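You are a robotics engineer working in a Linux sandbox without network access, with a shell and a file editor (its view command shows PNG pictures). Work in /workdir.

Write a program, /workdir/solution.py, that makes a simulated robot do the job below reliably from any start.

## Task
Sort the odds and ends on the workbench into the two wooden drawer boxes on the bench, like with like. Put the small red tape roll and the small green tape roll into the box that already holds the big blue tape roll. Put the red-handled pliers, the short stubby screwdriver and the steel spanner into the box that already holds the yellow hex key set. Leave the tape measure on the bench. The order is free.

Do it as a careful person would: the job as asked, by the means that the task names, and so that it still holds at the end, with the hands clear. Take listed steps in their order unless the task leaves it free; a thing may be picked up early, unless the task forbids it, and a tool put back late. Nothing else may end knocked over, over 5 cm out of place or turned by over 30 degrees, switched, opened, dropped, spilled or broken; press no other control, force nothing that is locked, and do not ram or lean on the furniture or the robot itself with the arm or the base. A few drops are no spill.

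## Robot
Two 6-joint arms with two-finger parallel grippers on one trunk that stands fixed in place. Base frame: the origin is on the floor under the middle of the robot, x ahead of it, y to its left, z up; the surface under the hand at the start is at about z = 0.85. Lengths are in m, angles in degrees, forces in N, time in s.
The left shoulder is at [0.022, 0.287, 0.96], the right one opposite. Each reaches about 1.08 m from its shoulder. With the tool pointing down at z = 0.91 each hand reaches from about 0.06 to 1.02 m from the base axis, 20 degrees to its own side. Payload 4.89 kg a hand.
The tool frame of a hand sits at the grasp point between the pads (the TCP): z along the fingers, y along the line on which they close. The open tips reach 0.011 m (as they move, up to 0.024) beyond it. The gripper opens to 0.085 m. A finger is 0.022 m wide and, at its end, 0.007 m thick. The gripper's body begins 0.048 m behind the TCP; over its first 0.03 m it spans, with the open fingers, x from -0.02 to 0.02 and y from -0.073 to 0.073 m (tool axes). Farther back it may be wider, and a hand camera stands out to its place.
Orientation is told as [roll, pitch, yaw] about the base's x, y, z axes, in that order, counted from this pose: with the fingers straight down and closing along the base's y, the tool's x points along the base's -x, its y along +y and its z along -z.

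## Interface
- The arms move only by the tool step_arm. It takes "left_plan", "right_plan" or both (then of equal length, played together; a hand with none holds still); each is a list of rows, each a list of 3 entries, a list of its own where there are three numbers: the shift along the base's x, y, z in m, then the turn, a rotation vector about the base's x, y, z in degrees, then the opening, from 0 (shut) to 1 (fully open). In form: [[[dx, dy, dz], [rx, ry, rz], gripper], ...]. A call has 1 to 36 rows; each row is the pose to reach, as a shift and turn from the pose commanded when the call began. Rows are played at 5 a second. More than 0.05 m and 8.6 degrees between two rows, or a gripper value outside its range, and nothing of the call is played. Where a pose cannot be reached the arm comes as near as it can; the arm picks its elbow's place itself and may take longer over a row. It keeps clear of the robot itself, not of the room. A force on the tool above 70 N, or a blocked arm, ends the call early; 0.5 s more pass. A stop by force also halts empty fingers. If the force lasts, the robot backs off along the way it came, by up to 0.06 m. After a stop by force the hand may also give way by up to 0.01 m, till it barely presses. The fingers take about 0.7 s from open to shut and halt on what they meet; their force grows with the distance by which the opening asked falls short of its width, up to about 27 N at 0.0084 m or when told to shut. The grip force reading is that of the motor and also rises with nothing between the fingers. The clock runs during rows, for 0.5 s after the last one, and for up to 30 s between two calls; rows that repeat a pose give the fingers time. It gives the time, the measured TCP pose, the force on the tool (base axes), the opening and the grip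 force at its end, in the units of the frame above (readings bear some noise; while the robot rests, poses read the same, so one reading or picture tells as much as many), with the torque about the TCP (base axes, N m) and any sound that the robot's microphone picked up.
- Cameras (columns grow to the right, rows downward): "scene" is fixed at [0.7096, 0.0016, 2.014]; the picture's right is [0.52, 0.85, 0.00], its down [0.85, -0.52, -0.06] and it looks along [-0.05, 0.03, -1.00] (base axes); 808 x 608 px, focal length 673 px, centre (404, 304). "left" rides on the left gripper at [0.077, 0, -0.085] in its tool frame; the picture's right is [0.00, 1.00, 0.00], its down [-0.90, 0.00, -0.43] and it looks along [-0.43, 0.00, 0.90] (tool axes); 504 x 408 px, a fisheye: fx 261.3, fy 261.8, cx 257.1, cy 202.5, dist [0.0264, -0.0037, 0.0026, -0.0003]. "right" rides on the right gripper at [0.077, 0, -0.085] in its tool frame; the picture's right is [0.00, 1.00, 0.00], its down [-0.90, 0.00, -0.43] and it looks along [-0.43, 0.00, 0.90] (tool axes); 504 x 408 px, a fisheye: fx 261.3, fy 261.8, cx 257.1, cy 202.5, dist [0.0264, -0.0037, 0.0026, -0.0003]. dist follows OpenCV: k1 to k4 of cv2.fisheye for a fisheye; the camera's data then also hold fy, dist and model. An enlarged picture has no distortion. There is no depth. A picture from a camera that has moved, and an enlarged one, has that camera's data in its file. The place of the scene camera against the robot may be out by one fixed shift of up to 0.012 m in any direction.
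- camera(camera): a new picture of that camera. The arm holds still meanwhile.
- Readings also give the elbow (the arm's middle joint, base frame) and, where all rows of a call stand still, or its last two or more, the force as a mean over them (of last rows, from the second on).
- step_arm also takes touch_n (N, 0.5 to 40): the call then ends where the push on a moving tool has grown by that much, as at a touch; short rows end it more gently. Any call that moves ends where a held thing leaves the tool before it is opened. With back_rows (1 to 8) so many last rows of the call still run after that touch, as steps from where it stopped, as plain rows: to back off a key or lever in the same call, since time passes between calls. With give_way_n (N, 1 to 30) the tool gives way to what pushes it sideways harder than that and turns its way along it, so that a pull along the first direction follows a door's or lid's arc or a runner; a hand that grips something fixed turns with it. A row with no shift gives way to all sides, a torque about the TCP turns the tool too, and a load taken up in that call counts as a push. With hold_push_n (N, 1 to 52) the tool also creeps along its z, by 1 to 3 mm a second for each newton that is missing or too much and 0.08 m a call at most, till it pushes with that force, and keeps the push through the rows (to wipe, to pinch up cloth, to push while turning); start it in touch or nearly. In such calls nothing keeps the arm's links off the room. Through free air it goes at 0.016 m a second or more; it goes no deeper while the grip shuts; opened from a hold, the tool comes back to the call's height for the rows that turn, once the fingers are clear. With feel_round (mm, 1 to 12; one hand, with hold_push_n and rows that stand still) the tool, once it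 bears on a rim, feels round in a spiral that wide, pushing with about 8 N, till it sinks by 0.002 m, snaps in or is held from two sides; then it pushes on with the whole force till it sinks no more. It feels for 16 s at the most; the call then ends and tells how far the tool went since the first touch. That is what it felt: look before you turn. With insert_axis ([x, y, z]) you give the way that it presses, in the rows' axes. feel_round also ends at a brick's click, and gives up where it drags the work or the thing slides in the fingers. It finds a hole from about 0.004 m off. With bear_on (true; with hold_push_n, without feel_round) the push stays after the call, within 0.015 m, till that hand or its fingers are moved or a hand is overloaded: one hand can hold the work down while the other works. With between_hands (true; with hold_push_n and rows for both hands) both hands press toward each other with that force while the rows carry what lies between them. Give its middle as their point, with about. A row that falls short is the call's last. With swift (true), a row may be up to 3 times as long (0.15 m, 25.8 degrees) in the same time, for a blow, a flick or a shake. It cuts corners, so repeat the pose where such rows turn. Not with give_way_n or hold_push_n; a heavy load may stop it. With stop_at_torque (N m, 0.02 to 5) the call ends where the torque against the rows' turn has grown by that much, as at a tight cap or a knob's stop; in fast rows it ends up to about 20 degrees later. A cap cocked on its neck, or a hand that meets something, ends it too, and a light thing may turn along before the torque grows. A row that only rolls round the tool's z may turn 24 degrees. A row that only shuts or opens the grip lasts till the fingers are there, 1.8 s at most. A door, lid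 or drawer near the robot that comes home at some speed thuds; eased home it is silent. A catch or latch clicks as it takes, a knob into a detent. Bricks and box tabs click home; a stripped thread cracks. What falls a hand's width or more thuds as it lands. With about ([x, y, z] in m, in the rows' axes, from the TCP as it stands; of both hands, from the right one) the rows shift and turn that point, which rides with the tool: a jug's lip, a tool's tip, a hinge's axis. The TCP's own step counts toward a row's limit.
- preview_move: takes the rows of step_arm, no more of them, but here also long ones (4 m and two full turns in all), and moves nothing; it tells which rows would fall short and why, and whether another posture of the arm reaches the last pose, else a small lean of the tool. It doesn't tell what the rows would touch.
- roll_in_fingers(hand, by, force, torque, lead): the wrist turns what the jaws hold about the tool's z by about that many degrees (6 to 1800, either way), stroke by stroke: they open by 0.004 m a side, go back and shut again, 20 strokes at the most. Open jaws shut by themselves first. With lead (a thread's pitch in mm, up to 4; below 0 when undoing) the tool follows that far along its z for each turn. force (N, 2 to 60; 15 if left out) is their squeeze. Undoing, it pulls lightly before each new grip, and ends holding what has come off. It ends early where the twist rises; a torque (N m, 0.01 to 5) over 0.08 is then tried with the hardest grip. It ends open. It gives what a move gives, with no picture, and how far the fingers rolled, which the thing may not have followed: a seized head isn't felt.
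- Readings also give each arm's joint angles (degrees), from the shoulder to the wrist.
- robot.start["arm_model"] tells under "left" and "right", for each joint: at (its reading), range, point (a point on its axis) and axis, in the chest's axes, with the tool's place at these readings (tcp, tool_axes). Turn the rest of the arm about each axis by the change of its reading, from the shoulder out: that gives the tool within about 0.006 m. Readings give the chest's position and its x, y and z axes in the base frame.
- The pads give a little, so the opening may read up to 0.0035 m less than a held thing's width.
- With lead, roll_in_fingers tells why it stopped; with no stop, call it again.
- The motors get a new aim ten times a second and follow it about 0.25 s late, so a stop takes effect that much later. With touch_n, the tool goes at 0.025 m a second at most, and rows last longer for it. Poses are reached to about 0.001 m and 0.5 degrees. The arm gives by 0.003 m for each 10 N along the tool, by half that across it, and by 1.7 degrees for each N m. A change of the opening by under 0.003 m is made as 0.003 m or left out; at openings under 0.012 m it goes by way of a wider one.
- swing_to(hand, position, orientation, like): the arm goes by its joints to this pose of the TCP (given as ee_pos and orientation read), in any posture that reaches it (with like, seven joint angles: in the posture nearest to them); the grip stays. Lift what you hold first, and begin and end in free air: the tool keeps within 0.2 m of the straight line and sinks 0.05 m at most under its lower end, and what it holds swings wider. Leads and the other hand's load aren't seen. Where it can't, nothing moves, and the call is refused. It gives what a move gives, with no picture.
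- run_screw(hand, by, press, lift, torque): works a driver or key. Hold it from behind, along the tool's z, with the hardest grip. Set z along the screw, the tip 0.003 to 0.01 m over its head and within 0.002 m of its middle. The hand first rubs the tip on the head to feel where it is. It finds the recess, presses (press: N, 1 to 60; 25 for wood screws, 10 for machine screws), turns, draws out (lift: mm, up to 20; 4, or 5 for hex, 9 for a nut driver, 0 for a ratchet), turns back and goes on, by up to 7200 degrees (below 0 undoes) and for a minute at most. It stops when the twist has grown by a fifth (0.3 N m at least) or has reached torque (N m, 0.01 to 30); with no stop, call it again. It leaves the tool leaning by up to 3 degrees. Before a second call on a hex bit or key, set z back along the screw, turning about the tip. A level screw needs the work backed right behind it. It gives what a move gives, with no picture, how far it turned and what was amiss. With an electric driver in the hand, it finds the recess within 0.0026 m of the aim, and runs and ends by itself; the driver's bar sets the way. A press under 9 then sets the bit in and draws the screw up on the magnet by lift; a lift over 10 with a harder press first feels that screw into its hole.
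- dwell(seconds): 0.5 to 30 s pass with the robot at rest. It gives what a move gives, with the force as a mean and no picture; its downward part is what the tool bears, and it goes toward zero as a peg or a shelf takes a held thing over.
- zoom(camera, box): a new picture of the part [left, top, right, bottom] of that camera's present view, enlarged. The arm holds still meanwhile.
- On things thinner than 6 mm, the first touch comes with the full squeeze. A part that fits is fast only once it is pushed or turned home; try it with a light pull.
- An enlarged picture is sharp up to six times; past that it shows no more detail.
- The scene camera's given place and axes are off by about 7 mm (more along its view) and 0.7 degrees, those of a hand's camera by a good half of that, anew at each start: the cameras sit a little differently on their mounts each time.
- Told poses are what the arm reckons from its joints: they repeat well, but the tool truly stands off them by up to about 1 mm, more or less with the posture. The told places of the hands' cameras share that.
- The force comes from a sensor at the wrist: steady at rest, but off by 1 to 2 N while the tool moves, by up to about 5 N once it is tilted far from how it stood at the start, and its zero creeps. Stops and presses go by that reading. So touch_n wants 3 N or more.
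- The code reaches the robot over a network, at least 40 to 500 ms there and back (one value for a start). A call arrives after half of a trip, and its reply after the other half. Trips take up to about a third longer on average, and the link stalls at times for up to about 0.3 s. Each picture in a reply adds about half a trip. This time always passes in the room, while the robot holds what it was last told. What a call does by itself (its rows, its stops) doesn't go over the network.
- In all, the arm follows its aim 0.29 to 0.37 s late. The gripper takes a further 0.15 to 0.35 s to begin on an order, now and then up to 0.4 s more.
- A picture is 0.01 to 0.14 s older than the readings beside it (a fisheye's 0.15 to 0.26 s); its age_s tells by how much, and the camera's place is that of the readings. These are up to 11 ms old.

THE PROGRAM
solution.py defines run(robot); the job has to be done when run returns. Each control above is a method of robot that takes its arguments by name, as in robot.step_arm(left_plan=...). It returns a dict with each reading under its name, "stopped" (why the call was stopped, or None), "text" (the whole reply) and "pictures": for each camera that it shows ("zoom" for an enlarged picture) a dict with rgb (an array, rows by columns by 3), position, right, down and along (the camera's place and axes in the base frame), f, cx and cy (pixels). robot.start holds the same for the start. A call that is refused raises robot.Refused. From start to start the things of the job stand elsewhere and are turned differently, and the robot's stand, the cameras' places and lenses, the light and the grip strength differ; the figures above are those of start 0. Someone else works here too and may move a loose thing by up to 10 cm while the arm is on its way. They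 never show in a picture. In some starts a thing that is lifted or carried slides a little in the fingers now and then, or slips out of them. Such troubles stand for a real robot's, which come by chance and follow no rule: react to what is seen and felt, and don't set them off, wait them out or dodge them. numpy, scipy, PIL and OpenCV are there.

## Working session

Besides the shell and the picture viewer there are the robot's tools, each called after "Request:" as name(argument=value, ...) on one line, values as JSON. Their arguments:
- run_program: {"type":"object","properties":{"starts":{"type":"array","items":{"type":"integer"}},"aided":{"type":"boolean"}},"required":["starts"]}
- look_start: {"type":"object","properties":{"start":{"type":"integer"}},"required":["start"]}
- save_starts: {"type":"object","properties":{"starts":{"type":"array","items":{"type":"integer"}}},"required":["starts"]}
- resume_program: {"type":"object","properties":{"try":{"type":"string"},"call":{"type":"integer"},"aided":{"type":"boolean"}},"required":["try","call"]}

Start 0 reads:
time: 0.0
left_ee_pos: [0.5431, 0.141, 1.1625]
left_orientation: [0.0, 0.0, 0.1]
left_ft_force: [0.0, 0.0, 0.0]
left_moment: [0.0, 0.0, 0.0]
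left_width: 0.0852
left_grasp_force: 0.0
left_joint angles: [16.1, 6.8, 0.0, 79.9, 86.7, 90.0, 16.2]
left_elbow: [0.1059, 0.399, 1.3821]
right_ee_pos: [0.4874, -0.2769, 1.1551]
right_orientation: [0.0, 0.0, 0.0]
right_ft_force: [0.0, 0.0, 0.0]
right_moment: [0.0, 0.0, 0.0]
right_width: 0.0852
right_grasp_force: 0.1
right_joint angles: [1.2, -8.3, 0.0, 95.8, 87.6, 90.0, 1.2]
right_elbow: [-0.0011, -0.414, 1.3809]
chest position: [-0.0001, 0.0002, 0.96]
chest axes: [[1.0, 0.0, 0.0], [0.0, 1.0, 0.0], [0.0, 0.0, 1.0]]
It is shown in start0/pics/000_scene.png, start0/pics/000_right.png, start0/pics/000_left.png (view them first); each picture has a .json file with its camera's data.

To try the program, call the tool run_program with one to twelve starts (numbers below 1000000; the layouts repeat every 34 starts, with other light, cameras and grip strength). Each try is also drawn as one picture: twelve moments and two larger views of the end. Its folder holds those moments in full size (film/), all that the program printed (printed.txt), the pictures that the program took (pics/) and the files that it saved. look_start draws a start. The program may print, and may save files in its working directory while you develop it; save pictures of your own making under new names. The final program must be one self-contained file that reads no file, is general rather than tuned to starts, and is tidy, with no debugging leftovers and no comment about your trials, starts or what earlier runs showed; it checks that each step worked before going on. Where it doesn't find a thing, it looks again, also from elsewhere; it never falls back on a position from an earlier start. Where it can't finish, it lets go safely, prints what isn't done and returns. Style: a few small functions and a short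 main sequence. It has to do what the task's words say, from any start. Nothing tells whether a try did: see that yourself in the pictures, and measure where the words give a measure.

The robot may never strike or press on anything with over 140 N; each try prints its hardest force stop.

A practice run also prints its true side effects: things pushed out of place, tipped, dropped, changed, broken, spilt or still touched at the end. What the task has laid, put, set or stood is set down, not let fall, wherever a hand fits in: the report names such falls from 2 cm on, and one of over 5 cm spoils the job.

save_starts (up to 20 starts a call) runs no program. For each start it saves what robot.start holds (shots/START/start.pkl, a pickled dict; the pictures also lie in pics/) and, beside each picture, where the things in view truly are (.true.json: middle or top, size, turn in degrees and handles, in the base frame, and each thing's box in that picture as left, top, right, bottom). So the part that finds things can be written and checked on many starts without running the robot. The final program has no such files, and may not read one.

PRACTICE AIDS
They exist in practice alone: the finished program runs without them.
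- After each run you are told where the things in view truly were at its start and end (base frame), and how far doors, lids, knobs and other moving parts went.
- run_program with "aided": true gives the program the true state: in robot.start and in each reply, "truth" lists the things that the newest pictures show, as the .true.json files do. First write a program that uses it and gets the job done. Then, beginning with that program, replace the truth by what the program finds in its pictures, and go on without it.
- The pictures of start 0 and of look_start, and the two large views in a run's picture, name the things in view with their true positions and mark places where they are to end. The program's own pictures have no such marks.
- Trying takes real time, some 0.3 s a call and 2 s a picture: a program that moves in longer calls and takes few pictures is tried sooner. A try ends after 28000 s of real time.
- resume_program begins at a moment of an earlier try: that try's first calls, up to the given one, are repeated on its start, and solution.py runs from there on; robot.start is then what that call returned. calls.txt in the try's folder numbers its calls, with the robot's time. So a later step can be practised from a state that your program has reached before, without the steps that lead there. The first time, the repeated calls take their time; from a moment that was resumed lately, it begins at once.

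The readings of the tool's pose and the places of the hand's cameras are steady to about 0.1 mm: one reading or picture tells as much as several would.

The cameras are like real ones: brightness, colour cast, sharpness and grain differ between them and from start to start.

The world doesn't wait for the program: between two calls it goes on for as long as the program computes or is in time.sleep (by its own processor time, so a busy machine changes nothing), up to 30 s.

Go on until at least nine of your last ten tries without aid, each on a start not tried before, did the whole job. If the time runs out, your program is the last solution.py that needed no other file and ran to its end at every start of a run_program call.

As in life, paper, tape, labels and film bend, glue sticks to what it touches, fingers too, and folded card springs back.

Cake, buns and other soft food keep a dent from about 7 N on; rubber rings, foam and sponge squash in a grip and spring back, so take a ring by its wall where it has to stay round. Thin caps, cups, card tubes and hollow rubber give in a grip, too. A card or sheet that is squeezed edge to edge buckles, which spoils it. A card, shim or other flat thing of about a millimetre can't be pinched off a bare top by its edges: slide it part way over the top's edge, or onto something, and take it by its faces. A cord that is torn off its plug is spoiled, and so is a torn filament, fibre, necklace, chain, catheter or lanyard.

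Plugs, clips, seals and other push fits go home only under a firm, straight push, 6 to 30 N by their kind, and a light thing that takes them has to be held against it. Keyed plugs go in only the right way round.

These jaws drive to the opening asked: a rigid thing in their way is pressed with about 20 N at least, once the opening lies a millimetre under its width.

```bash
cd /workdir; ls -laR . | head -50; cat start0/pics/*.json; nproc; free -g; python3 -c "import numpy, scipy, cv2, PIL; print(numpy.__version__, scipy.__version__, cv2.__version__, PIL.__version__)"; pip list 2>/dev/null
```

```text
.:
total 16
drwxr-xr-x  4 agent agent 4096 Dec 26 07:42 .
drwxr-xr-x 22 root  root  4096 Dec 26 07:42 ..
drwxr-xr-x  2 agent agent 4096 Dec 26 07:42 pics
drwxr-xr-x  3 agent agent 4096 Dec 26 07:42 start0

./pics:
total 8
drwxr-xr-x 2 agent agent 4096 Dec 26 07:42 .
drwxr-xr-x 4 agent agent 4096 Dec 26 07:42 ..

./start0:
total 12
drwxr-xr-x 3 agent agent 4096 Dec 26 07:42 .
drwxr-xr-x 4 agent agent 4096 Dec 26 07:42 ..
drwxr-xr-x 2 agent agent 4096 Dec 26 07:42 pics

./start0/pics:
total 1420
drwxr-xr-x 2 agent agent   4096 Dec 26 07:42 .
drwxr-xr-x 3 agent agent   4096 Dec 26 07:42 ..
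-rw-r--r-- 1 agent agent    269 Jan  1  1970 000_left.json
-rw-r--r-- 1 agent agent 307236 Jan  1  1970 000_left.png
-rw-r--r-- 1 agent agent    273 Jan  1  1970 000_right.json
-rw-r--r-- 1 agent agent 285022 Jan  1  1970 000_right.png
-rw-r--r-- 1 agent agent    195 Jan  1  1970 000_scene.json
-rw-r--r-- 1 agent agent 834543 Jan  1  1970 000_scene.png
{"position": [0.4659, 0.141, 1.2474], "right": [-0.002, 1.0, 0.0013], "down": [0.9027, 0.0013, 0.4302], "along": [0.4302, 0.002, -0.9027], "f": 261.3, "cx": 257.1, "cy": 202.5, "fy": 261.8, "dist": [0.0264, -0.0037, 0.0026, -0.0003], "model": "fisheye", "age_s": 0.239}{"position": [0.4108, -0.277, 1.2401], "right": [-0.0004, 1.0, 0.0017], "down": [0.9028, -0.0004, 0.4299], "along": [0.4299, 0.0017, -0.9028], "f": 261.3, "cx": 257.1, "cy": 202.5, "fy": 261.8, "dist": [0.0264, -0.0037, 0.0026, -0.0003], "model": "fisheye", "age_s": 0.209}{"position": [0.7096, 0.0016, 2.014], "right": [0.5187, 0.855, 0.0], "down": [0.8536, -0.5178, -0.0564], "along": [-0.0482, 0.0292, -0.9984], "f": 672.8, "cx": 404.0, "cy": 304.0, "age_s": 0.091}2
               total        used        free      shared  buff/cache   available
Mem:               3           0           3           0           0           3
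Swap:              0           0           0
2.3.5 1.16.1 4.12.0 12.3.0
```

View /workdir/start0/pics/000_scene.png

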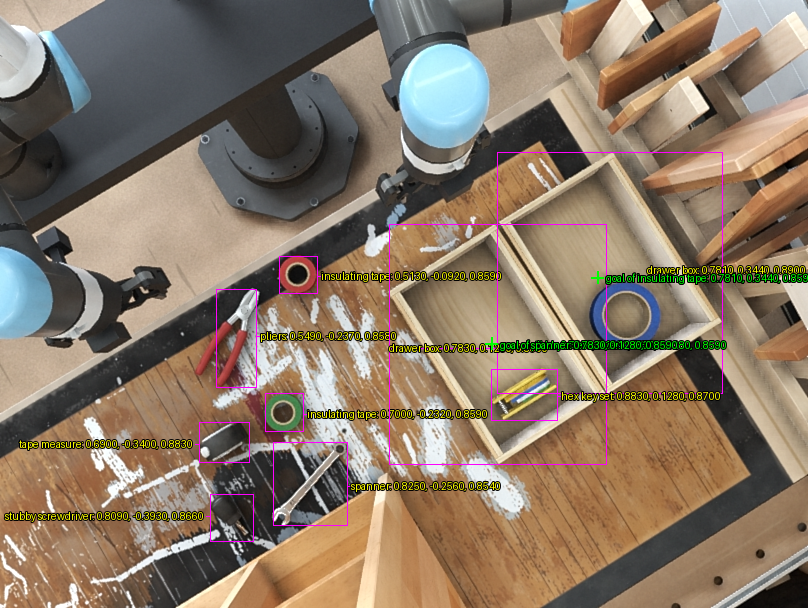

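View /workdir/start0/pics/000_left.png

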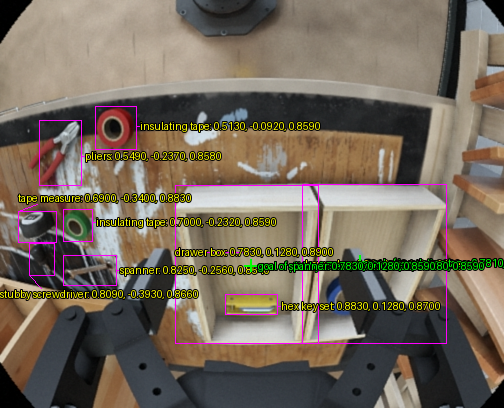

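View /workdir/start0/pics/000_right.png

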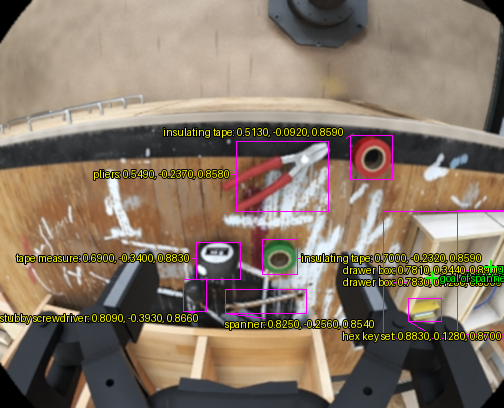

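Request:
save_starts(starts=[0,1,2,3,4,5,6,7,8,9,10,11,12,13,14,15,16,17,18,19])

```text
shots/0: start.pkl, pics/000_scene.true.json, pics/000_right.true.json, pics/000_left.true.json
shots/1: start.pkl, pics/000_scene.true.json, pics/000_right.true.json, pics/000_left.true.json
shots/2: start.pkl, pics/000_scene.true.json, pics/000_right.true.json, pics/000_left.true.json
shots/3: start.pkl, pics/000_scene.true.json, pics/000_right.true.json, pics/000_left.true.json
shots/4: start.pkl, pics/000_scene.true.json, pics/000_right.true.json, pics/000_left.true.json
shots/5: start.pkl, pics/000_scene.true.json, pics/000_right.true.json, pics/000_left.true.json
shots/6: start.pkl, pics/000_scene.true.json, pics/000_right.true.json, pics/000_left.true.json
shots/7: start.pkl, pics/000_scene.true.json, pics/000_right.true.json, pics/000_left.true.json
shots/8: start.pkl, pics/000_scene.true.json, pics/000_right.true.json, pics/000_left.true.json
shots/9: start.pkl, pics/000_scene.true.json, pics/000_right.true.json, pics/000_left.true.json
shots/10: start.pkl, pics/000_scene.true.json, pics/000_right.true.json, pics/000_left.true.json
shots/11: start.pkl, pics/000_scene.true.json, pics/000_right.true.json, pics/000_left.true.json
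shots/12: start.pkl, pics/000_scene.true.json, pics/000_right.true.json, pics/000_left.true.json
shots/13: start.pkl, pics/000_scene.true.json, pics/000_right.true.json, pics/000_left.true.json
shots/14: start.pkl, pics/000_scene.true.json, pics/000_right.true.json, pics/000_left.true.json
shots/15: start.pkl, pics/000_scene.true.json, pics/000_right.true.json, pics/000_left.true.json
shots/16: start.pkl, pics/000_scene.true.json, pics/000_right.true.json, pics/000_left.true.json
shots/17: start.pkl, pics/000_scene.true.json, pics/000_right.true.json, pics/000_left.true.json
shots/18: start.pkl, pics/000_scene.true.json, pics/000_right.true.json, pics/000_left.true.json
shots/19: start.pkl, pics/000_scene.true.json, pics/000_right.true.json, pics/000_left.true.json
```

```bash
cd /workdir; ls -R shots/0; cat shots/0/pics/000_scene.true.json; echo; python3 -c "
import pickle
s=pickle.load(open('shots/0/start.pkl','rb'))
for k,v in s.items():
    if k=='pictures':
        for c,p in v.items(): print(c,{a:(b if a!='rgb' else b.shape) for a,b in p.items()})
    else: print(k,':',v)
"
```

```text
shots/0:
pics
start.pkl

shots/0/pics:
000_left.json
000_left.png
000_left.true.json
000_right.json
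000_right.png
000_right.true.json
000_scene.json
000_scene.png
000_scene.true.json
{"time_s": 0.0, "things": [{"name": "insulating tape", "centre": [0.513, -0.092, 0.859], "size": [0.062, 0.062, 0.019], "yaw": -43.0, "tilt": 0, "foot_top_z": [0.85, 0.869], "box": [279, 256, 317, 293]}, {"name": "drawer box", "centre": [0.781, 0.344, 0.89], "size": [0.218, 0.324, 0.08], "yaw": -90.0, "tilt": 0, "foot_top_z": [0.85, 0.93], "box": [497, 152, 722, 393]}, {"name": "insulating tape", "centre": [0.7, -0.232, 0.859], "size": [0.062, 0.062, 0.019], "yaw": -82.0, "tilt": 0, "foot_top_z": [0.85, 0.869], "box": [265, 393, 303, 431]}, {"name": "pliers", "centre": [0.549, -0.237, 0.858], "size": [0.173, 0.04, 0.016], "yaw": 121.0, "tilt": 1, "foot_top_z": [0.848, 0.867], "handles": [[0.563, -0.276, 0.857]], "box": [216, 289, 256, 387]}, {"name": "drawer box", "centre": [0.783, 0.128, 0.89], "size": [0.204, 0.324, 0.08], "yaw": -89.0, "tilt": 0, "foot_top_z": [0.85, 0.93], "box": [389, 224, 606, 464]}, {"name": "stubby screwdriver", "centre": [0.809, -0.393, 0.866], "size": [0.095, 0.036, 0.033], "yaw": 9.0, "tilt": 0, "foot_top_z": [0.85, 0.883], "handles": [[0.783, -0.397, 0.866]], "box": [210, 494, 253, 541]}, {"name": "spanner", "centre": [0.825, -0.256, 0.854], "size": [0.174, 0.03, 0.009], "yaw": -72.0, "tilt": 1, "foot_top_z": [0.848, 0.859], "handles": [[0.825, -0.257, 0.854]], "box": [273, 442, 347, 525]}, {"name": "tape measure", "centre": [0.69, -0.34, 0.883], "size": [0.072, 0.032, 0.067], "yaw": -90.0, "tilt": 1, "foot_top_z": [0.85, 0.917], "box": [199, 422, 249, 462]}, {"name": "hex key set", "centre": [0.883, 0.128, 0.87], "size": [0.105, 0.036, 0.028], "yaw": -90.0, "tilt": 0, "foot_top_z": [0.856, 0.884], "box": [491, 369, 557, 420]}]}
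stopped : None
text : time: 0.0
left_ee_pos: [0.5431, 0.141, 1.1625]
left_orientation: [0.0, 0.0, 0.1]
left_ft_force: [0.0, 0.0, 0.0]
left_moment: [0.0, 0.0, 0.0]
left_width: 0.0852
left_grasp_force: 0.0
left_joint angles: [16.1, 6.8, 0.0, 79.9, 86.7, 90.0, 16.2]
left_elbow: [0.1059, 0.399, 1.3821]
right_ee_pos: [0.4874, -0.2769, 1.1551]
right_orientation: [0.0, 0.0, 0.0]
right_ft_force: [0.0, 0.0, 0.0]
right_moment: [0.0, 0.0, 0.0]
right_width: 0.0852
right_grasp_force: 0.1
right_joint angles: [1.2, -8.3, 0.0, 95.8, 87.6, 90.0, 1.2]
right_elbow: [-0.0011, -0.414, 1.3809]
chest position: [-0.0001, 0.0002, 0.96]
chest axes: [[1.0, 0.0, 0.0], [0.0, 1.0, 0.0], [0.0, 0.0, 1.0]]
time : 0.0
left_ee_pos : [0.5431, 0.141, 1.1625]
left_orientation : [0.0, 0.0, 0.1]
left_ft_force : [0.0, 0.0, 0.0]
left_moment : [0.0, 0.0, 0.0]
left_width : 0.0852
left_grasp_force : 0.0
left_joint angles : [16.1, 6.8, 0.0, 79.9, 86.7, 90.0, 16.2]
left_elbow : [0.1059, 0.399, 1.3821]
right_ee_pos : [0.4874, -0.2769, 1.1551]
right_orientation : [0.0, 0.0, 0.0]
right_ft_force : [0.0, 0.0, 0.0]
right_moment : [0.0, 0.0, 0.0]
right_width : 0.0852
right_grasp_force : 0.1
right_joint angles : [1.2, -8.3, 0.0, 95.8, 87.6, 90.0, 1.2]
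right_elbow : [-0.0011, -0.414, 1.3809]
chest position : [-0.0001, 0.0002, 0.96]
chest axes : [[1.0, 0.0, 0.0], [0.0, 1.0, 0.0], [0.0, 0.0, 1.0]]
scene {'position': array([7.096e-01, 1.600e-03, 2.014e+00]), 'right': array([0.5187, 0.855 , 0.    ]), 'down': array([ 0.8536, -0.5178, -0.0564]), 'along': array([-0.0482,  0.0292, -0.9984]), 'f': 672.8, 'cx': 404.0, 'cy': 304.0, 'age_s': 0.091, 'rgb': (608, 808, 3)}
right {'position': array([ 0.4108, -0.277 ,  1.2401]), 'right': array([-4.0e-04,  1.0e+00,  1.7e-03]), 'down': array([ 9.028e-01, -4.000e-04,  4.299e-01]), 'along': array([ 0.4299,  0.0017, -0.9028]), 'f': 261.3, 'cx': 257.1, 'cy': 202.5, 'fy': 261.8, 'dist': array([ 0.0264, -0.0037,  0.0026, -0.0003]), 'model': 'fisheye', 'age_s': 0.209, 'rgb': (408, 504, 3)}
left {'position': array([0.4659, 0.141 , 1.2474]), 'right': array([-0.002 ,  1.    ,  0.0013]), 'down': array([0.9027, 0.0013, 0.4302]), 'along': array([ 0.4302,  0.002 , -0.9027]), 'f': 261.3, 'cx': 257.1, 'cy': 202.5, 'fy': 261.8, 'dist': array([ 0.0264, -0.0037,  0.0026, -0.0003]), 'model': 'fisheye', 'age_s': 0.239, 'rgb': (408, 504, 3)}
arm_model : {'left': {'at': [16.12, 6.78, 0.0, 79.93, 86.7, 90.0, 16.21], 'range': [[-170.0, 170.0], [-95.0, 112.0], [0.0, 0.0], [2.0, 164.0], [-66.0, 273.0], [-170.0, 170.0], [-175.0, 175.0]], 'point': [[0.06, 0.42, 0.0], [0.0217, 0.2874, 0.0], [0.0217, 0.2874, 0.0], [0.1062, 0.3993, 0.422], [0.4822, 0.2907, 0.4445], [0.4469, 0.1687, 0.4445], [0.543, 0.1409, 0.3445]], 'axis': [[0.0, 0.0, -1.0], [0.2777, 0.9607, 0.0], [0.0, 0.0, 0.0], [0.2777, 0.9607, 0.0], [-0.2777, -0.9607, 0.0], [0.9607, -0.2777, -0.0002], [0.0001, -0.0001, 1.0]], 'slides': [False, False, False, False, False, False, False], 'tcp': [0.543, 0.1409, 0.2025], 'tool_axes': [[-1.0, -0.0015, 0.0001], [-0.0015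, 1.0, 0.0001], [-0.0001, 0.0001, -1.0]]}, 'right': {'at': [1.24, -8.27, 0.0, 95.84, 87.55, 89.99, 1.23], 'range': [[-170.0, 170.0], [-95.0, 112.0], [0.0, 0.0], [2.0, 164.0], [-66.0, 273.0], [-170.0, 170.0], [-175.0, 175.0]], 'point': [[0.06, -0.42, 0.0], [0.057, -0.282, 0.0], [0.057, -0.282, 0.0], [-0.0013, -0.4143, 0.4206], [0.3903, -0.4058, 0.4372], [0.3875, -0.2789, 0.4372], [0.4875, -0.2767, 0.3372]], 'axis': [[0.0, 0.0, 1.0], [-0.0217, 0.9998, 0.0], [0.0, 0.0, 0.0], [-0.0217, 0.9998, 0.0], [0.0217, -0.9998, 0.0], [-0.9998, -0.0217, 0.0003], [-0.0003, 0.0001, -1.0]], 'slides': [False, False, False, False, False, False, False], 'tcp': [0.4874, -0.2767, 0.1951], 'tool_axes': [[-1.0, -0.0002, 0.0003], [-0.0002, 1.0, 0.0001], [-0.0003, 0.0001, -1.0]]}}
```

```bash
cd /workdir; mkdir -p dev; cat > dev/mont.py <<'E'
import sys,pickle,numpy as np,cv2
def load(i): return pickle.load(open(f'/workdir/shots/{i}/start.pkl','rb'))
if __name__=='__main__':
    cam=sys.argv[1]; ids=[int(a) for a in sys.argv[3:]]
    ims=[]
    for i in ids:
        im=load(i)['pictures'][cam]['rgb'][:,:,::-1].copy()
        cv2.putText(im,str(i),(10,30),0,1,(0,255,255),2); ims.append(im)
    n=2 if cam=='scene' else 3
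    while len(ims)%n: ims.append(ims[0]*0)
    cv2.imwrite(sys.argv[2],np.vstack([np.hstack(ims[k:k+n]) for k in range(0,len(ims),n)]))
E
python3 dev/mont.py scene dev/m1.png 0 1 2 3; python3 dev/mont.py scene dev/m2.png 4 5 6 7;python3 dev/mont.py scene dev/m3.png 8 9 10 11
python3 - <<'E'
import json,pickle
for i in range(20):
    s=pickle.load(open(f'shots/{i}/start.pkl','rb'))
    print('---',i,s['left_ee_pos'],s['right_ee_pos'],s['left_orientation'],s['right_orientation'],s['pictures']['scene']['position'],s['pictures']['scene']['f'],s['chest position'])
    T={}
    for c in ['scene','left','right']:
        for t in json.load(open(f'shots/{i}/pics/000_{c}.true.json'))['things']:
            T[(t['name'],tuple(t['centre']))]=t
    for k in sorted(T):
        t=T[k];print('   ',t['name'],t['centre'],t['size'],t['yaw'],t['tilt'],t['foot_top_z'])
E
```

```text
--- 0 [0.5431, 0.141, 1.1625] [0.4874, -0.2769, 1.1551] [0.0, 0.0, 0.1] [0.0, 0.0, 0.0] [7.096e-01 1.600e-03 2.014e+00] 672.8 [-0.0001, 0.0002, 0.96]
    drawer box [0.781, 0.344, 0.89] [0.218, 0.324, 0.08] -90.0 0 [0.85, 0.93]
    drawer box [0.783, 0.128, 0.89] [0.204, 0.324, 0.08] -89.0 0 [0.85, 0.93]
    hex key set [0.883, 0.128, 0.87] [0.105, 0.036, 0.028] -90.0 0 [0.856, 0.884]
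    insulating tape [0.513, -0.092, 0.859] [0.062, 0.062, 0.019] -43.0 0 [0.85, 0.869]
    insulating tape [0.7, -0.232, 0.859] [0.062, 0.062, 0.019] -82.0 0 [0.85, 0.869]
    pliers [0.549, -0.237, 0.858] [0.173, 0.04, 0.016] 121.0 1 [0.848, 0.867]
    spanner [0.825, -0.256, 0.854] [0.174, 0.03, 0.009] -72.0 1 [0.848, 0.859]
    stubby screwdriver [0.809, -0.393, 0.866] [0.095, 0.036, 0.033] 9.0 0 [0.85, 0.883]
    tape measure [0.69, -0.34, 0.883] [0.072, 0.032, 0.067] -90.0 1 [0.85, 0.917]
--- 1 [0.4663, 0.0862, 1.1537] [0.5394, -0.3531, 1.174] [0.0, 0.0, 0.0] [0.0, 0.0, 0.0] [ 0.5293 -0.2813  1.9293] 615.2 [-0.0001, 0.0001, 0.96]
    drawer box [0.731, 0.244, 0.89] [0.218, 0.324, 0.08] -90.0 0 [0.85, 0.93]
    drawer box [0.733, 0.028, 0.89] [0.204, 0.324, 0.08] -89.0 0 [0.85, 0.93]
    insulating tape [0.502, -0.027, 0.859] [0.062, 0.062, 0.019] -172.0 0 [0.85, 0.869]
    insulating tape [0.71, -0.152, 0.859] [0.062, 0.062, 0.019] -133.0 0 [0.85, 0.869]
    pliers [0.508, -0.309, 0.858] [0.173, 0.04, 0.016] 55.0 1 [0.848, 0.867]
    spanner [0.752, -0.314, 0.854] [0.174, 0.03, 0.009] -65.0 1 [0.848, 0.859]
    stubby screwdriver [0.64, -0.328, 0.866] [0.095, 0.036, 0.033] -137.0 0 [0.85, 0.883]
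    tape measure [0.64, -0.44, 0.883] [0.072, 0.032, 0.067] -90.0 1 [0.85, 0.917]
--- 2 [0.4512, 0.1462, 1.2225] [0.5913, -0.3627, 1.1522] [0.0, 0.0, 0.0] [-0.3, -0.1, 0.0] [0.9307 0.0762 1.8779] 644.2 [-0.0001, 0.0001, 0.96]
    beech cabinet [0.995, -0.496, 1.18] [0.72, 0.334, 0.66] -90.0 0 [0.85, 1.51]
    drawer box [0.731, 0.344, 0.89] [0.218, 0.324, 0.08] -90.0 0 [0.85, 0.93]
    drawer box [0.733, 0.128, 0.89] [0.204, 0.324, 0.08] -89.0 0 [0.85, 0.93]
    insulating tape [0.497, -0.064, 0.859] [0.062, 0.062, 0.019] 99.0 0 [0.85, 0.869]
    insulating tape [0.511, 0.077, 0.859] [0.062, 0.062, 0.019] 123.0 0 [0.85, 0.869]
    pliers [0.508, -0.31, 0.858] [0.173, 0.04, 0.016] 105.0 1 [0.848, 0.867]
    spanner [0.639, -0.151, 0.854] [0.174, 0.03, 0.009] 170.0 1 [0.848, 0.859]
    stubby screwdriver [0.691, -0.27, 0.866] [0.095, 0.036, 0.033] 94.0 0 [0.85, 0.883]
    tape measure [0.64, -0.34, 0.883] [0.072, 0.032, 0.067] -90.0 1 [0.85, 0.917]
--- 3 [0.4551, 0.1336, 1.2094] [0.4813, -0.2873, 1.2177] [0.0, 0.0, 0.0] [0.0, 0.0, 0.0] [ 0.8949 -0.06    1.8755] 711.7 [-0.0001, -0.0, 0.96]
    drawer box [0.731, 0.294, 0.89] [0.218, 0.324, 0.08] -90.0 0 [0.85, 0.93]
    drawer box [0.733, 0.078, 0.89] [0.204, 0.324, 0.08] -89.0 0 [0.85, 0.93]
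    insulating tape [0.497, -0.166, 0.859] [0.062, 0.062, 0.019] -119.0 0 [0.85, 0.869]
    insulating tape [0.65, -0.101, 0.859] [0.062, 0.062, 0.019] -144.0 0 [0.85, 0.869]
    pliers [0.495, -0.321, 0.858] [0.173, 0.04, 0.016] 84.0 1 [0.848, 0.867]
    spanner [0.734, -0.262, 0.854] [0.174, 0.03, 0.009] -88.0 1 [0.848, 0.859]
    stubby screwdriver [0.617, -0.204, 0.866] [0.095, 0.036, 0.033] 45.0 0 [0.85, 0.883]
    tape measure [0.64, -0.39, 0.883] [0.072, 0.032, 0.067] -90.0 1 [0.85, 0.917]
--- 4 [0.4514, 0.1463, 1.2451] [0.4825, -0.2862, 1.2258] [0.0, 0.0, 0.0] [-0.1, -0.2, 0.1] [0.9286 0.137  1.9427] 609.7 [-0.0, 0.0, 0.9599]
    drawer box [0.831, 0.294, 0.89] [0.218, 0.324, 0.08] -90.0 0 [0.85, 0.93]
    drawer box [0.833, 0.078, 0.89] [0.204, 0.324, 0.08] -89.0 0 [0.85, 0.93]
    insulating tape [0.74, -0.226, 0.859] [0.062, 0.062, 0.019] -101.0 0 [0.85, 0.869]
    insulating tape [0.827, -0.102, 0.859] [0.062, 0.062, 0.019] -11.0 0 [0.85, 0.869]
    pliers [0.613, -0.381, 0.858] [0.173, 0.04, 0.016] 17.0 1 [0.848, 0.867]
    spanner [0.828, -0.362, 0.854] [0.174, 0.03, 0.009] -79.0 1 [0.848, 0.859]
    stubby screwdriver [0.599, -0.201, 0.866] [0.095, 0.036, 0.033] -136.0 0 [0.85, 0.883]
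    tape measure [0.74, -0.39, 0.883] [0.072, 0.032, 0.067] -90.0 1 [0.85, 0.917]
--- 5 [0.5326, 0.1749, 1.1581] [0.5076, -0.2382, 1.2203] [0.0, 0.0, 0.0] [0.0, 0.0, 0.0] [ 0.7579 -0.04    1.9722] 687.9 [-0.0001, 0.0001, 0.9601]
    cabinet door [0.763, 0.54, 1.035] [0.228, 0.272, 0.018] -90.0 81 [0.899, 1.17]
    drawer box [0.831, 0.294, 0.89] [0.218, 0.324, 0.08] -90.0 0 [0.85, 0.93]
    drawer box [0.833, 0.078, 0.89] [0.204, 0.324, 0.08] -89.0 0 [0.85, 0.93]
    drawer front [0.453, 0.552, 0.955] [0.228, 0.112, 0.018] -90.0 107 [0.899, 1.011]
    drawer front [0.473, 0.544, 0.955] [0.228, 0.112, 0.018] -90.0 108 [0.899, 1.011]
    drawer front [0.577, 0.542, 0.942] [0.216, 0.085, 0.018] -90.0 112 [0.899, 0.984]
    drawer front [0.634, 0.542, 0.958] [0.228, 0.118, 0.018] -90.0 90 [0.899, 1.017]
    insulating tape [0.58, -0.088, 0.859] [0.062, 0.062, 0.019] -142.0 0 [0.85, 0.869]
    insulating tape [0.605, 0.031, 0.859] [0.062, 0.062, 0.019] 33.0 0 [0.85, 0.869]
    pliers [0.64, -0.415, 0.858] [0.173, 0.04, 0.016] 127.0 1 [0.848, 0.867]
    spanner [0.789, -0.249, 0.854] [0.174, 0.03, 0.009] 88.0 1 [0.848, 0.859]
    stubby screwdriver [0.702, -0.232, 0.866] [0.095, 0.036, 0.033] 136.0 0 [0.85, 0.883]
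    tape measure [0.74, -0.39, 0.883] [0.072, 0.032, 0.067] -90.0 1 [0.85, 0.917]
--- 6 [0.4616, 0.109, 1.2048] [0.4646, -0.3129, 1.2418] [0.0, 0.0, 0.0] [0.1, 0.0, 0.0] [ 0.7586 -0.0939  1.9672] 645.8 [0.0, -0.0, 0.96]
    drawer box [0.781, 0.294, 0.89] [0.218, 0.324, 0.08] -90.0 0 [0.85, 0.93]
    drawer box [0.783, 0.078, 0.89] [0.204, 0.324, 0.08] -89.0 0 [0.85, 0.93]
    insulating tape [0.516, -0.061, 0.859] [0.062, 0.062, 0.019] 61.0 0 [0.85, 0.869]
    insulating tape [0.559, -0.244, 0.859] [0.062, 0.062, 0.019] -5.0 0 [0.85, 0.869]
    pliers [0.594, -0.412, 0.858] [0.173, 0.04, 0.016] 106.0 1 [0.848, 0.867]
    spanner [0.807, -0.328, 0.854] [0.174, 0.03, 0.009] 104.0 1 [0.848, 0.859]
    stubby screwdriver [0.686, -0.204, 0.866] [0.095, 0.036, 0.033] -57.0 0 [0.85, 0.883]
    tape measure [0.69, -0.39, 0.883] [0.072, 0.032, 0.067] -90.0 1 [0.85, 0.917]
--- 7 [0.384, 0.0552, 1.2009] [0.4981, -0.256, 1.2411] [-0.1, 0.0, 0.0] [0.0, 0.0, 0.0] [0.8298 0.0297 2.006 ] 643.4 [-0.0, -0.0, 0.9601]
    drawer box [0.781, 0.344, 0.89] [0.218, 0.324, 0.08] -90.0 0 [0.85, 0.93]
    drawer box [0.783, 0.128, 0.89] [0.204, 0.324, 0.08] -89.0 0 [0.85, 0.93]
    insulating tape [0.648, -0.056, 0.859] [0.062, 0.062, 0.019] 115.0 0 [0.85, 0.869]
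    insulating tape [0.777, -0.187, 0.859] [0.062, 0.062, 0.019] 142.0 0 [0.85, 0.869]
    pliers [0.599, -0.469, 0.858] [0.173, 0.04, 0.016] -80.0 1 [0.848, 0.867]
    spanner [0.792, -0.403, 0.854] [0.174, 0.03, 0.009] -52.0 1 [0.848, 0.859]
    stubby screwdriver [0.673, -0.222, 0.866] [0.095, 0.036, 0.033] 87.0 0 [0.85, 0.883]
    tape measure [0.69, -0.34, 0.883] [0.072, 0.032, 0.067] -90.0 1 [0.85, 0.917]
--- 8 [0.517, 0.2161, 1.2047] [0.5043, -0.2442, 1.2354] [0.0, 0.0, 0.0] [-0.1, 0.0, 0.0] [0.8549 0.3039 1.9188] 620.2 [-0.0001, -0.0, 0.9601]
    drawer box [0.781, 0.344, 0.89] [0.218, 0.324, 0.08] -90.0 0 [0.85, 0.93]
    drawer box [0.783, 0.128, 0.89] [0.204, 0.324, 0.08] -89.0 0 [0.85, 0.93]
    insulating tape [0.62, -0.036, 0.859] [0.062, 0.062, 0.019] 132.0 0 [0.85, 0.869]
    insulating tape [0.779, -0.085, 0.859] [0.062, 0.062, 0.019] 152.0 0 [0.85, 0.869]
    pliers [0.557, -0.202, 0.858] [0.173, 0.04, 0.016] -76.0 1 [0.848, 0.867]
    spanner [0.799, -0.227, 0.854] [0.174, 0.03, 0.009] -50.0 1 [0.848, 0.859]
    stubby screwdriver [0.668, -0.162, 0.866] [0.095, 0.036, 0.033] 52.0 0 [0.85, 0.883]
    tape measure [0.69, -0.34, 0.883] [0.072, 0.032, 0.067] -90.0 1 [0.85, 0.917]
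--- 9 [0.3748, 0.1001, 1.2319] [0.4838, -0.2836, 1.1993] [0.0, 0.1, 0.1] [0.0, 0.0, -0.1] [ 0.8588 -0.2536  1.9157] 590.4 [0.0001, -0.0, 0.9601]
    drawer box [0.831, 0.294, 0.89] [0.218, 0.324, 0.08] -90.0 0 [0.85, 0.93]
    drawer box [0.833, 0.078, 0.89] [0.204, 0.324, 0.08] -89.0 0 [0.85, 0.93]
    insulating tape [0.645, -0.088, 0.859] [0.062, 0.062, 0.019] 19.0 0 [0.85, 0.869]
    insulating tape [0.824, -0.105, 0.859] [0.062, 0.062, 0.019] 146.0 0 [0.85, 0.869]
    pliers [0.613, -0.381, 0.858] [0.173, 0.04, 0.016] 61.0 1 [0.848, 0.867]
    spanner [0.855, -0.253, 0.854] [0.174, 0.03, 0.009] 78.0 1 [0.848, 0.859]
    stubby screwdriver [0.741, -0.289, 0.866] [0.095, 0.036, 0.033] 21.0 0 [0.85, 0.883]
    tape measure [0.74, -0.39, 0.883] [0.072, 0.032, 0.067] -90.0 1 [0.85, 0.917]
--- 10 [0.3844, 0.0518, 1.219] [0.5241, -0.3403, 1.1936] [0.0, 0.0, 0.0] [0.0, 0.0, 0.0] [ 0.7796 -0.3255  1.9668] 572.9 [0.0002, 0.0002, 0.9599]
    drawer box [0.781, 0.294, 0.89] [0.218, 0.324, 0.08] -90.0 0 [0.85, 0.93]
    drawer box [0.783, 0.078, 0.89] [0.204, 0.324, 0.08] -89.0 0 [0.85, 0.93]
    insulating tape [0.572, 0.086, 0.859] [0.062, 0.062, 0.019] 93.0 0 [0.85, 0.869]
    insulating tape [0.756, -0.184, 0.859] [0.062, 0.062, 0.019] -106.0 0 [0.85, 0.869]
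    pliers [0.589, -0.521, 0.858] [0.173, 0.04, 0.016] 18.0 1 [0.848, 0.867]
    spanner [0.744, -0.382, 0.854] [0.174, 0.03, 0.009] 96.0 1 [0.848, 0.859]
    stubby screwdriver [0.556, -0.39, 0.866] [0.095, 0.036, 0.033] -36.0 0 [0.85, 0.883]
    tape measure [0.69, -0.39, 0.883] [0.072, 0.032, 0.067] -90.0 1 [0.85, 0.917]
--- 11 [0.5312, 0.1793, 1.149] [0.5217, -0.3332, 1.2109] [0.0, 0.0, 0.0] [0.0, 0.0, 0.0] [ 0.7388 -0.0377  1.9903] 649.7 [0.0, 0.0002, 0.9601]
    drawer box [0.781, 0.344, 0.89] [0.218, 0.324, 0.08] -90.0 0 [0.85, 0.93]
    drawer box [0.783, 0.128, 0.89] [0.204, 0.324, 0.08] -89.0 0 [0.85, 0.93]
    insulating tape [0.547, 0.054, 0.859] [0.062, 0.062, 0.019] 138.0 0 [0.85, 0.869]
    insulating tape [0.704, -0.067, 0.859] [0.062, 0.062, 0.019] -142.0 0 [0.85, 0.869]
    pliers [0.599, -0.406, 0.858] [0.173, 0.04, 0.016] 78.0 1 [0.848, 0.867]
    spanner [0.797, -0.349, 0.854] [0.174, 0.03, 0.009] -107.0 1 [0.848, 0.859]
    stubby screwdriver [0.567, -0.156, 0.866] [0.095, 0.036, 0.033] 98.0 0 [0.85, 0.883]
    tape measure [0.69, -0.34, 0.883] [0.072, 0.032, 0.067] -90.0 1 [0.85, 0.917]
--- 12 [0.5258, 0.194, 1.1871] [0.5574, -0.3206, 1.1429] [0.0, -0.1, -0.1] [-0.1, -0.1, 0.0] [ 0.9456 -0.1611  1.9092] 686.8 [0.0, 0.0001, 0.9602]
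    drawer box [0.781, 0.344, 0.89] [0.218, 0.324, 0.08] -90.0 0 [0.85, 0.93]
    drawer box [0.783, 0.128, 0.89] [0.204, 0.324, 0.08] -89.0 0 [0.85, 0.93]
    insulating tape [0.545, 0.155, 0.859] [0.062, 0.062, 0.019] 115.0 0 [0.85, 0.869]
    insulating tape [0.938, -0.052, 0.859] [0.062, 0.062, 0.019] 60.0 0 [0.85, 0.869]
    pliers [0.558, -0.379, 0.858] [0.173, 0.04, 0.016] 138.0 1 [0.848, 0.867]
    spanner [0.761, -0.245, 0.854] [0.174, 0.03, 0.009] -78.0 1 [0.848, 0.859]
    stubby screwdriver [0.584, -0.216, 0.866] [0.095, 0.036, 0.033] -127.0 0 [0.85, 0.883]
    tape measure [0.69, -0.34, 0.883] [0.072, 0.032, 0.067] -90.0 1 [0.85, 0.917]
--- 13 [0.4675, 0.0811, 1.2001] [0.4317, -0.3574, 1.2196] [0.0, 0.0, 0.0] [0.0, -0.1, 0.0] [ 0.6087 -0.2807  1.9584] 506.1 [-0.0, 0.0001, 0.96]
    drawer box [0.731, 0.244, 0.89] [0.218, 0.324, 0.08] -90.0 0 [0.85, 0.93]
    drawer box [0.733, 0.028, 0.89] [0.204, 0.324, 0.08] -89.0 0 [0.85, 0.93]
    insulating tape [0.451, 0.028, 0.859] [0.062, 0.062, 0.019] -77.0 0 [0.85, 0.869]
    insulating tape [0.83, -0.17, 0.859] [0.062, 0.062, 0.019] 134.0 0 [0.85, 0.869]
    pliers [0.522, -0.481, 0.858] [0.173, 0.04, 0.016] -36.0 1 [0.848, 0.867]
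    spanner [0.75, -0.28, 0.854] [0.174, 0.03, 0.009] -90.0 1 [0.848, 0.859]
    stubby screwdriver [0.669, -0.321, 0.866] [0.095, 0.036, 0.033] -140.0 0 [0.85, 0.883]
    tape measure [0.64, -0.44, 0.883] [0.072, 0.032, 0.067] -90.0 1 [0.85, 0.917]
--- 14 [0.5123, 0.2292, 1.1955] [0.4775, -0.294, 1.2294] [-0.2, -0.1, 0.3] [0.0, -0.1, -0.1] [0.7451 0.0695 1.9696] 630.4 [0.0001, 0.0001, 0.9598]
    cabinet door [0.663, 0.59, 1.035] [0.228, 0.272, 0.018] -90.0 81 [0.899, 1.17]
    cabinet door [0.682, 0.596, 1.036] [0.216, 0.275, 0.018] -90.0 81 [0.899, 1.173]
    drawer box [0.731, 0.344, 0.89] [0.218, 0.324, 0.08] -90.0 0 [0.85, 0.93]
    drawer box [0.733, 0.128, 0.89] [0.204, 0.324, 0.08] -89.0 0 [0.85, 0.93]
    drawer front [0.476, 0.592, 0.942] [0.216, 0.085, 0.018] -90.0 112 [0.899, 0.984]
    drawer front [0.534, 0.592, 0.958] [0.228, 0.118, 0.018] -90.0 90 [0.899, 1.017]
    insulating tape [0.474, 0.015, 0.859] [0.062, 0.062, 0.019] -44.0 0 [0.85, 0.869]
    insulating tape [0.897, -0.077, 0.859] [0.062, 0.062, 0.019] -66.0 0 [0.85, 0.869]
    pliers [0.49, -0.355, 0.858] [0.173, 0.04, 0.016] 172.0 1 [0.848, 0.867]
    spanner [0.756, -0.148, 0.854] [0.174, 0.03, 0.009] 81.0 1 [0.848, 0.859]
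    stubby screwdriver [0.609, -0.174, 0.866] [0.095, 0.036, 0.033] -8.0 0 [0.85, 0.883]
    tape measure [0.64, -0.34, 0.883] [0.072, 0.032, 0.067] -90.0 1 [0.85, 0.917]
--- 15 [0.3746, 0.1008, 1.2469] [0.4925, -0.2672, 1.1615] [0.0, 0.0, 0.1] [0.0, -0.1, 0.0] [0.8252 0.1092 1.9361] 576.8 [0.0001, 0.0002, 0.9601]
    drawer box [0.781, 0.294, 0.89] [0.218, 0.324, 0.08] -90.0 0 [0.85, 0.93]
    drawer box [0.783, 0.078, 0.89] [0.204, 0.324, 0.08] -89.0 0 [0.85, 0.93]
    insulating tape [0.569, -0.102, 0.859] [0.062, 0.062, 0.019] 116.0 0 [0.85, 0.869]
    insulating tape [0.691, -0.074, 0.859] [0.062, 0.062, 0.019] -91.0 0 [0.85, 0.869]
    pliers [0.55, -0.368, 0.858] [0.173, 0.04, 0.016] 6.0 1 [0.848, 0.867]
    spanner [0.771, -0.244, 0.854] [0.174, 0.03, 0.009] -75.0 1 [0.848, 0.859]
    stubby screwdriver [0.616, -0.212, 0.866] [0.095, 0.036, 0.033] 91.0 0 [0.85, 0.883]
    tape measure [0.69, -0.39, 0.883] [0.072, 0.032, 0.067] -90.0 1 [0.85, 0.917]
--- 16 [0.454, 0.1351, 1.2104] [0.4521, -0.3302, 1.2327] [0.0, 0.0, 0.0] [0.1, -0.1, 0.1] [ 0.6976 -0.0933  2.0098] 568.5 [0.0, 0.0001, 0.9601]
    drawer box [0.781, 0.344, 0.89] [0.218, 0.324, 0.08] -90.0 0 [0.85, 0.93]
    drawer box [0.783, 0.128, 0.89] [0.204, 0.324, 0.08] -89.0 0 [0.85, 0.93]
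    insulating tape [0.707, -0.055, 0.859] [0.062, 0.062, 0.019] 143.0 0 [0.85, 0.869]
    insulating tape [0.715, -0.206, 0.859] [0.062, 0.062, 0.019] -129.0 0 [0.85, 0.869]
    pliers [0.618, -0.438, 0.858] [0.173, 0.04, 0.016] 92.0 1 [0.848, 0.867]
    spanner [0.792, -0.233, 0.854] [0.174, 0.03, 0.009] 93.0 1 [0.848, 0.859]
    stubby screwdriver [0.785, -0.389, 0.866] [0.095, 0.036, 0.033] 169.0 0 [0.85, 0.883]
    tape measure [0.69, -0.34, 0.883] [0.072, 0.032, 0.067] -90.0 1 [0.85, 0.917]
--- 17 [0.3768, 0.092, 1.2457] [0.5159, -0.3054, 1.1486] [-0.1, 0.0, 0.0] [0.0, 0.0, -0.1] [ 0.8085 -0.3167  1.9385] 513.4 [0.0, -0.0, 0.9599]
    drawer box [0.831, 0.294, 0.89] [0.218, 0.324, 0.08] -90.0 0 [0.85, 0.93]
    drawer box [0.833, 0.078, 0.89] [0.204, 0.324, 0.08] -89.0 0 [0.85, 0.93]
    insulating tape [0.617, -0.068, 0.859] [0.062, 0.062, 0.019] -98.0 0 [0.85, 0.869]
    insulating tape [0.834, -0.214, 0.859] [0.062, 0.062, 0.019] -179.0 0 [0.85, 0.869]
    pliers [0.615, -0.426, 0.858] [0.173, 0.04, 0.016] 99.0 1 [0.848, 0.867]
    spanner [0.856, -0.357, 0.854] [0.174, 0.03, 0.009] 120.0 1 [0.848, 0.859]
    stubby screwdriver [0.721, -0.204, 0.866] [0.095, 0.036, 0.033] -179.0 0 [0.85, 0.883]
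    tape measure [0.74, -0.39, 0.883] [0.072, 0.032, 0.067] -90.0 1 [0.85, 0.917]
--- 18 [0.5206, 0.2082, 1.1545] [0.4924, -0.2678, 1.2213] [0.0, 0.0, 0.0] [0.0, -0.1, -0.1] [0.6201 0.1203 1.952 ] 484.7 [0.0001, -0.0001, 0.9601]
    cabinet door [0.713, 0.54, 1.035] [0.228, 0.272, 0.018] -90.0 81 [0.899, 1.17]
    cabinet door [0.732, 0.546, 1.036] [0.216, 0.275, 0.018] -90.0 81 [0.899, 1.173]
    drawer box [0.781, 0.294, 0.89] [0.218, 0.324, 0.08] -90.0 0 [0.85, 0.93]
    drawer box [0.783, 0.078, 0.89] [0.204, 0.324, 0.08] -89.0 0 [0.85, 0.93]
    drawer front [0.403, 0.552, 0.955] [0.228, 0.112, 0.018] -90.0 107 [0.899, 1.011]
    drawer front [0.423, 0.544, 0.955] [0.228, 0.112, 0.018] -90.0 108 [0.899, 1.011]
    drawer front [0.527, 0.542, 0.942] [0.216, 0.085, 0.018] -90.0 112 [0.899, 0.984]
    drawer front [0.584, 0.542, 0.958] [0.228, 0.118, 0.018] -90.0 90 [0.899, 1.017]
    insulating tape [0.506, 0.094, 0.859] [0.062, 0.062, 0.019] 1.0 0 [0.85, 0.869]
    insulating tape [0.528, 0.0, 0.859] [0.062, 0.062, 0.019] -94.0 0 [0.85, 0.869]
    pliers [0.554, -0.447, 0.858] [0.173, 0.04, 0.016] 178.0 1 [0.848, 0.867]
    spanner [0.602, -0.249, 0.854] [0.174, 0.03, 0.009] -78.0 1 [0.848, 0.859]
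    stubby screwdriver [0.807, -0.278, 0.866] [0.095, 0.036, 0.033] 68.0 0 [0.85, 0.883]
    tape measure [0.69, -0.39, 0.883] [0.072, 0.032, 0.067] -90.0 1 [0.85, 0.917]
--- 19 [0.5216, 0.2052, 1.1443] [0.4804, -0.2891, 1.1901] [0.0, 0.0, 0.0] [0.0, 0.0, 0.0] [ 0.8781 -0.2379  2.2487] 824.0 [-0.0001, -0.0001, 0.9599]
    cabinet door [0.663, 0.59, 1.035] [0.228, 0.272, 0.018] -90.0 81 [0.899, 1.17]
    cabinet door [0.682, 0.596, 1.036] [0.216, 0.275, 0.018] -90.0 81 [0.899, 1.173]
    drawer box [0.731, 0.344, 0.89] [0.218, 0.324, 0.08] -90.0 0 [0.85, 0.93]
    drawer box [0.733, 0.128, 0.89] [0.204, 0.324, 0.08] -89.0 0 [0.85, 0.93]
    drawer front [0.476, 0.592, 0.942] [0.216, 0.085, 0.018] -90.0 112 [0.899, 0.984]
    drawer front [0.534, 0.592, 0.958] [0.228, 0.118, 0.018] -90.0 90 [0.899, 1.017]
    hex key set [0.833, 0.128, 0.87] [0.105, 0.036, 0.028] -90.0 0 [0.856, 0.884]
    insulating tape [0.471, -0.076, 0.859] [0.062, 0.062, 0.019] 49.0 0 [0.85, 0.869]
    insulating tape [0.521, 0.021, 0.859] [0.062, 0.062, 0.019] 0.0 0 [0.85, 0.869]
    masking tape [0.811, 0.344, 0.868] [0.112, 0.112, 0.025] -90.0 0 [0.856, 0.881]
    pliers [0.508, -0.325, 0.858] [0.173, 0.04, 0.016] 93.0 1 [0.848, 0.867]
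    spanner [0.732, -0.259, 0.854] [0.174, 0.03, 0.009] -92.0 1 [0.848, 0.859]
    stubby screwdriver [0.579, -0.237, 0.866] [0.095, 0.036, 0.033] 89.0 0 [0.85, 0.883]
    tape measure [0.64, -0.34, 0.883] [0.072, 0.032, 0.067] -90.0 1 [0.85, 0.917]
```

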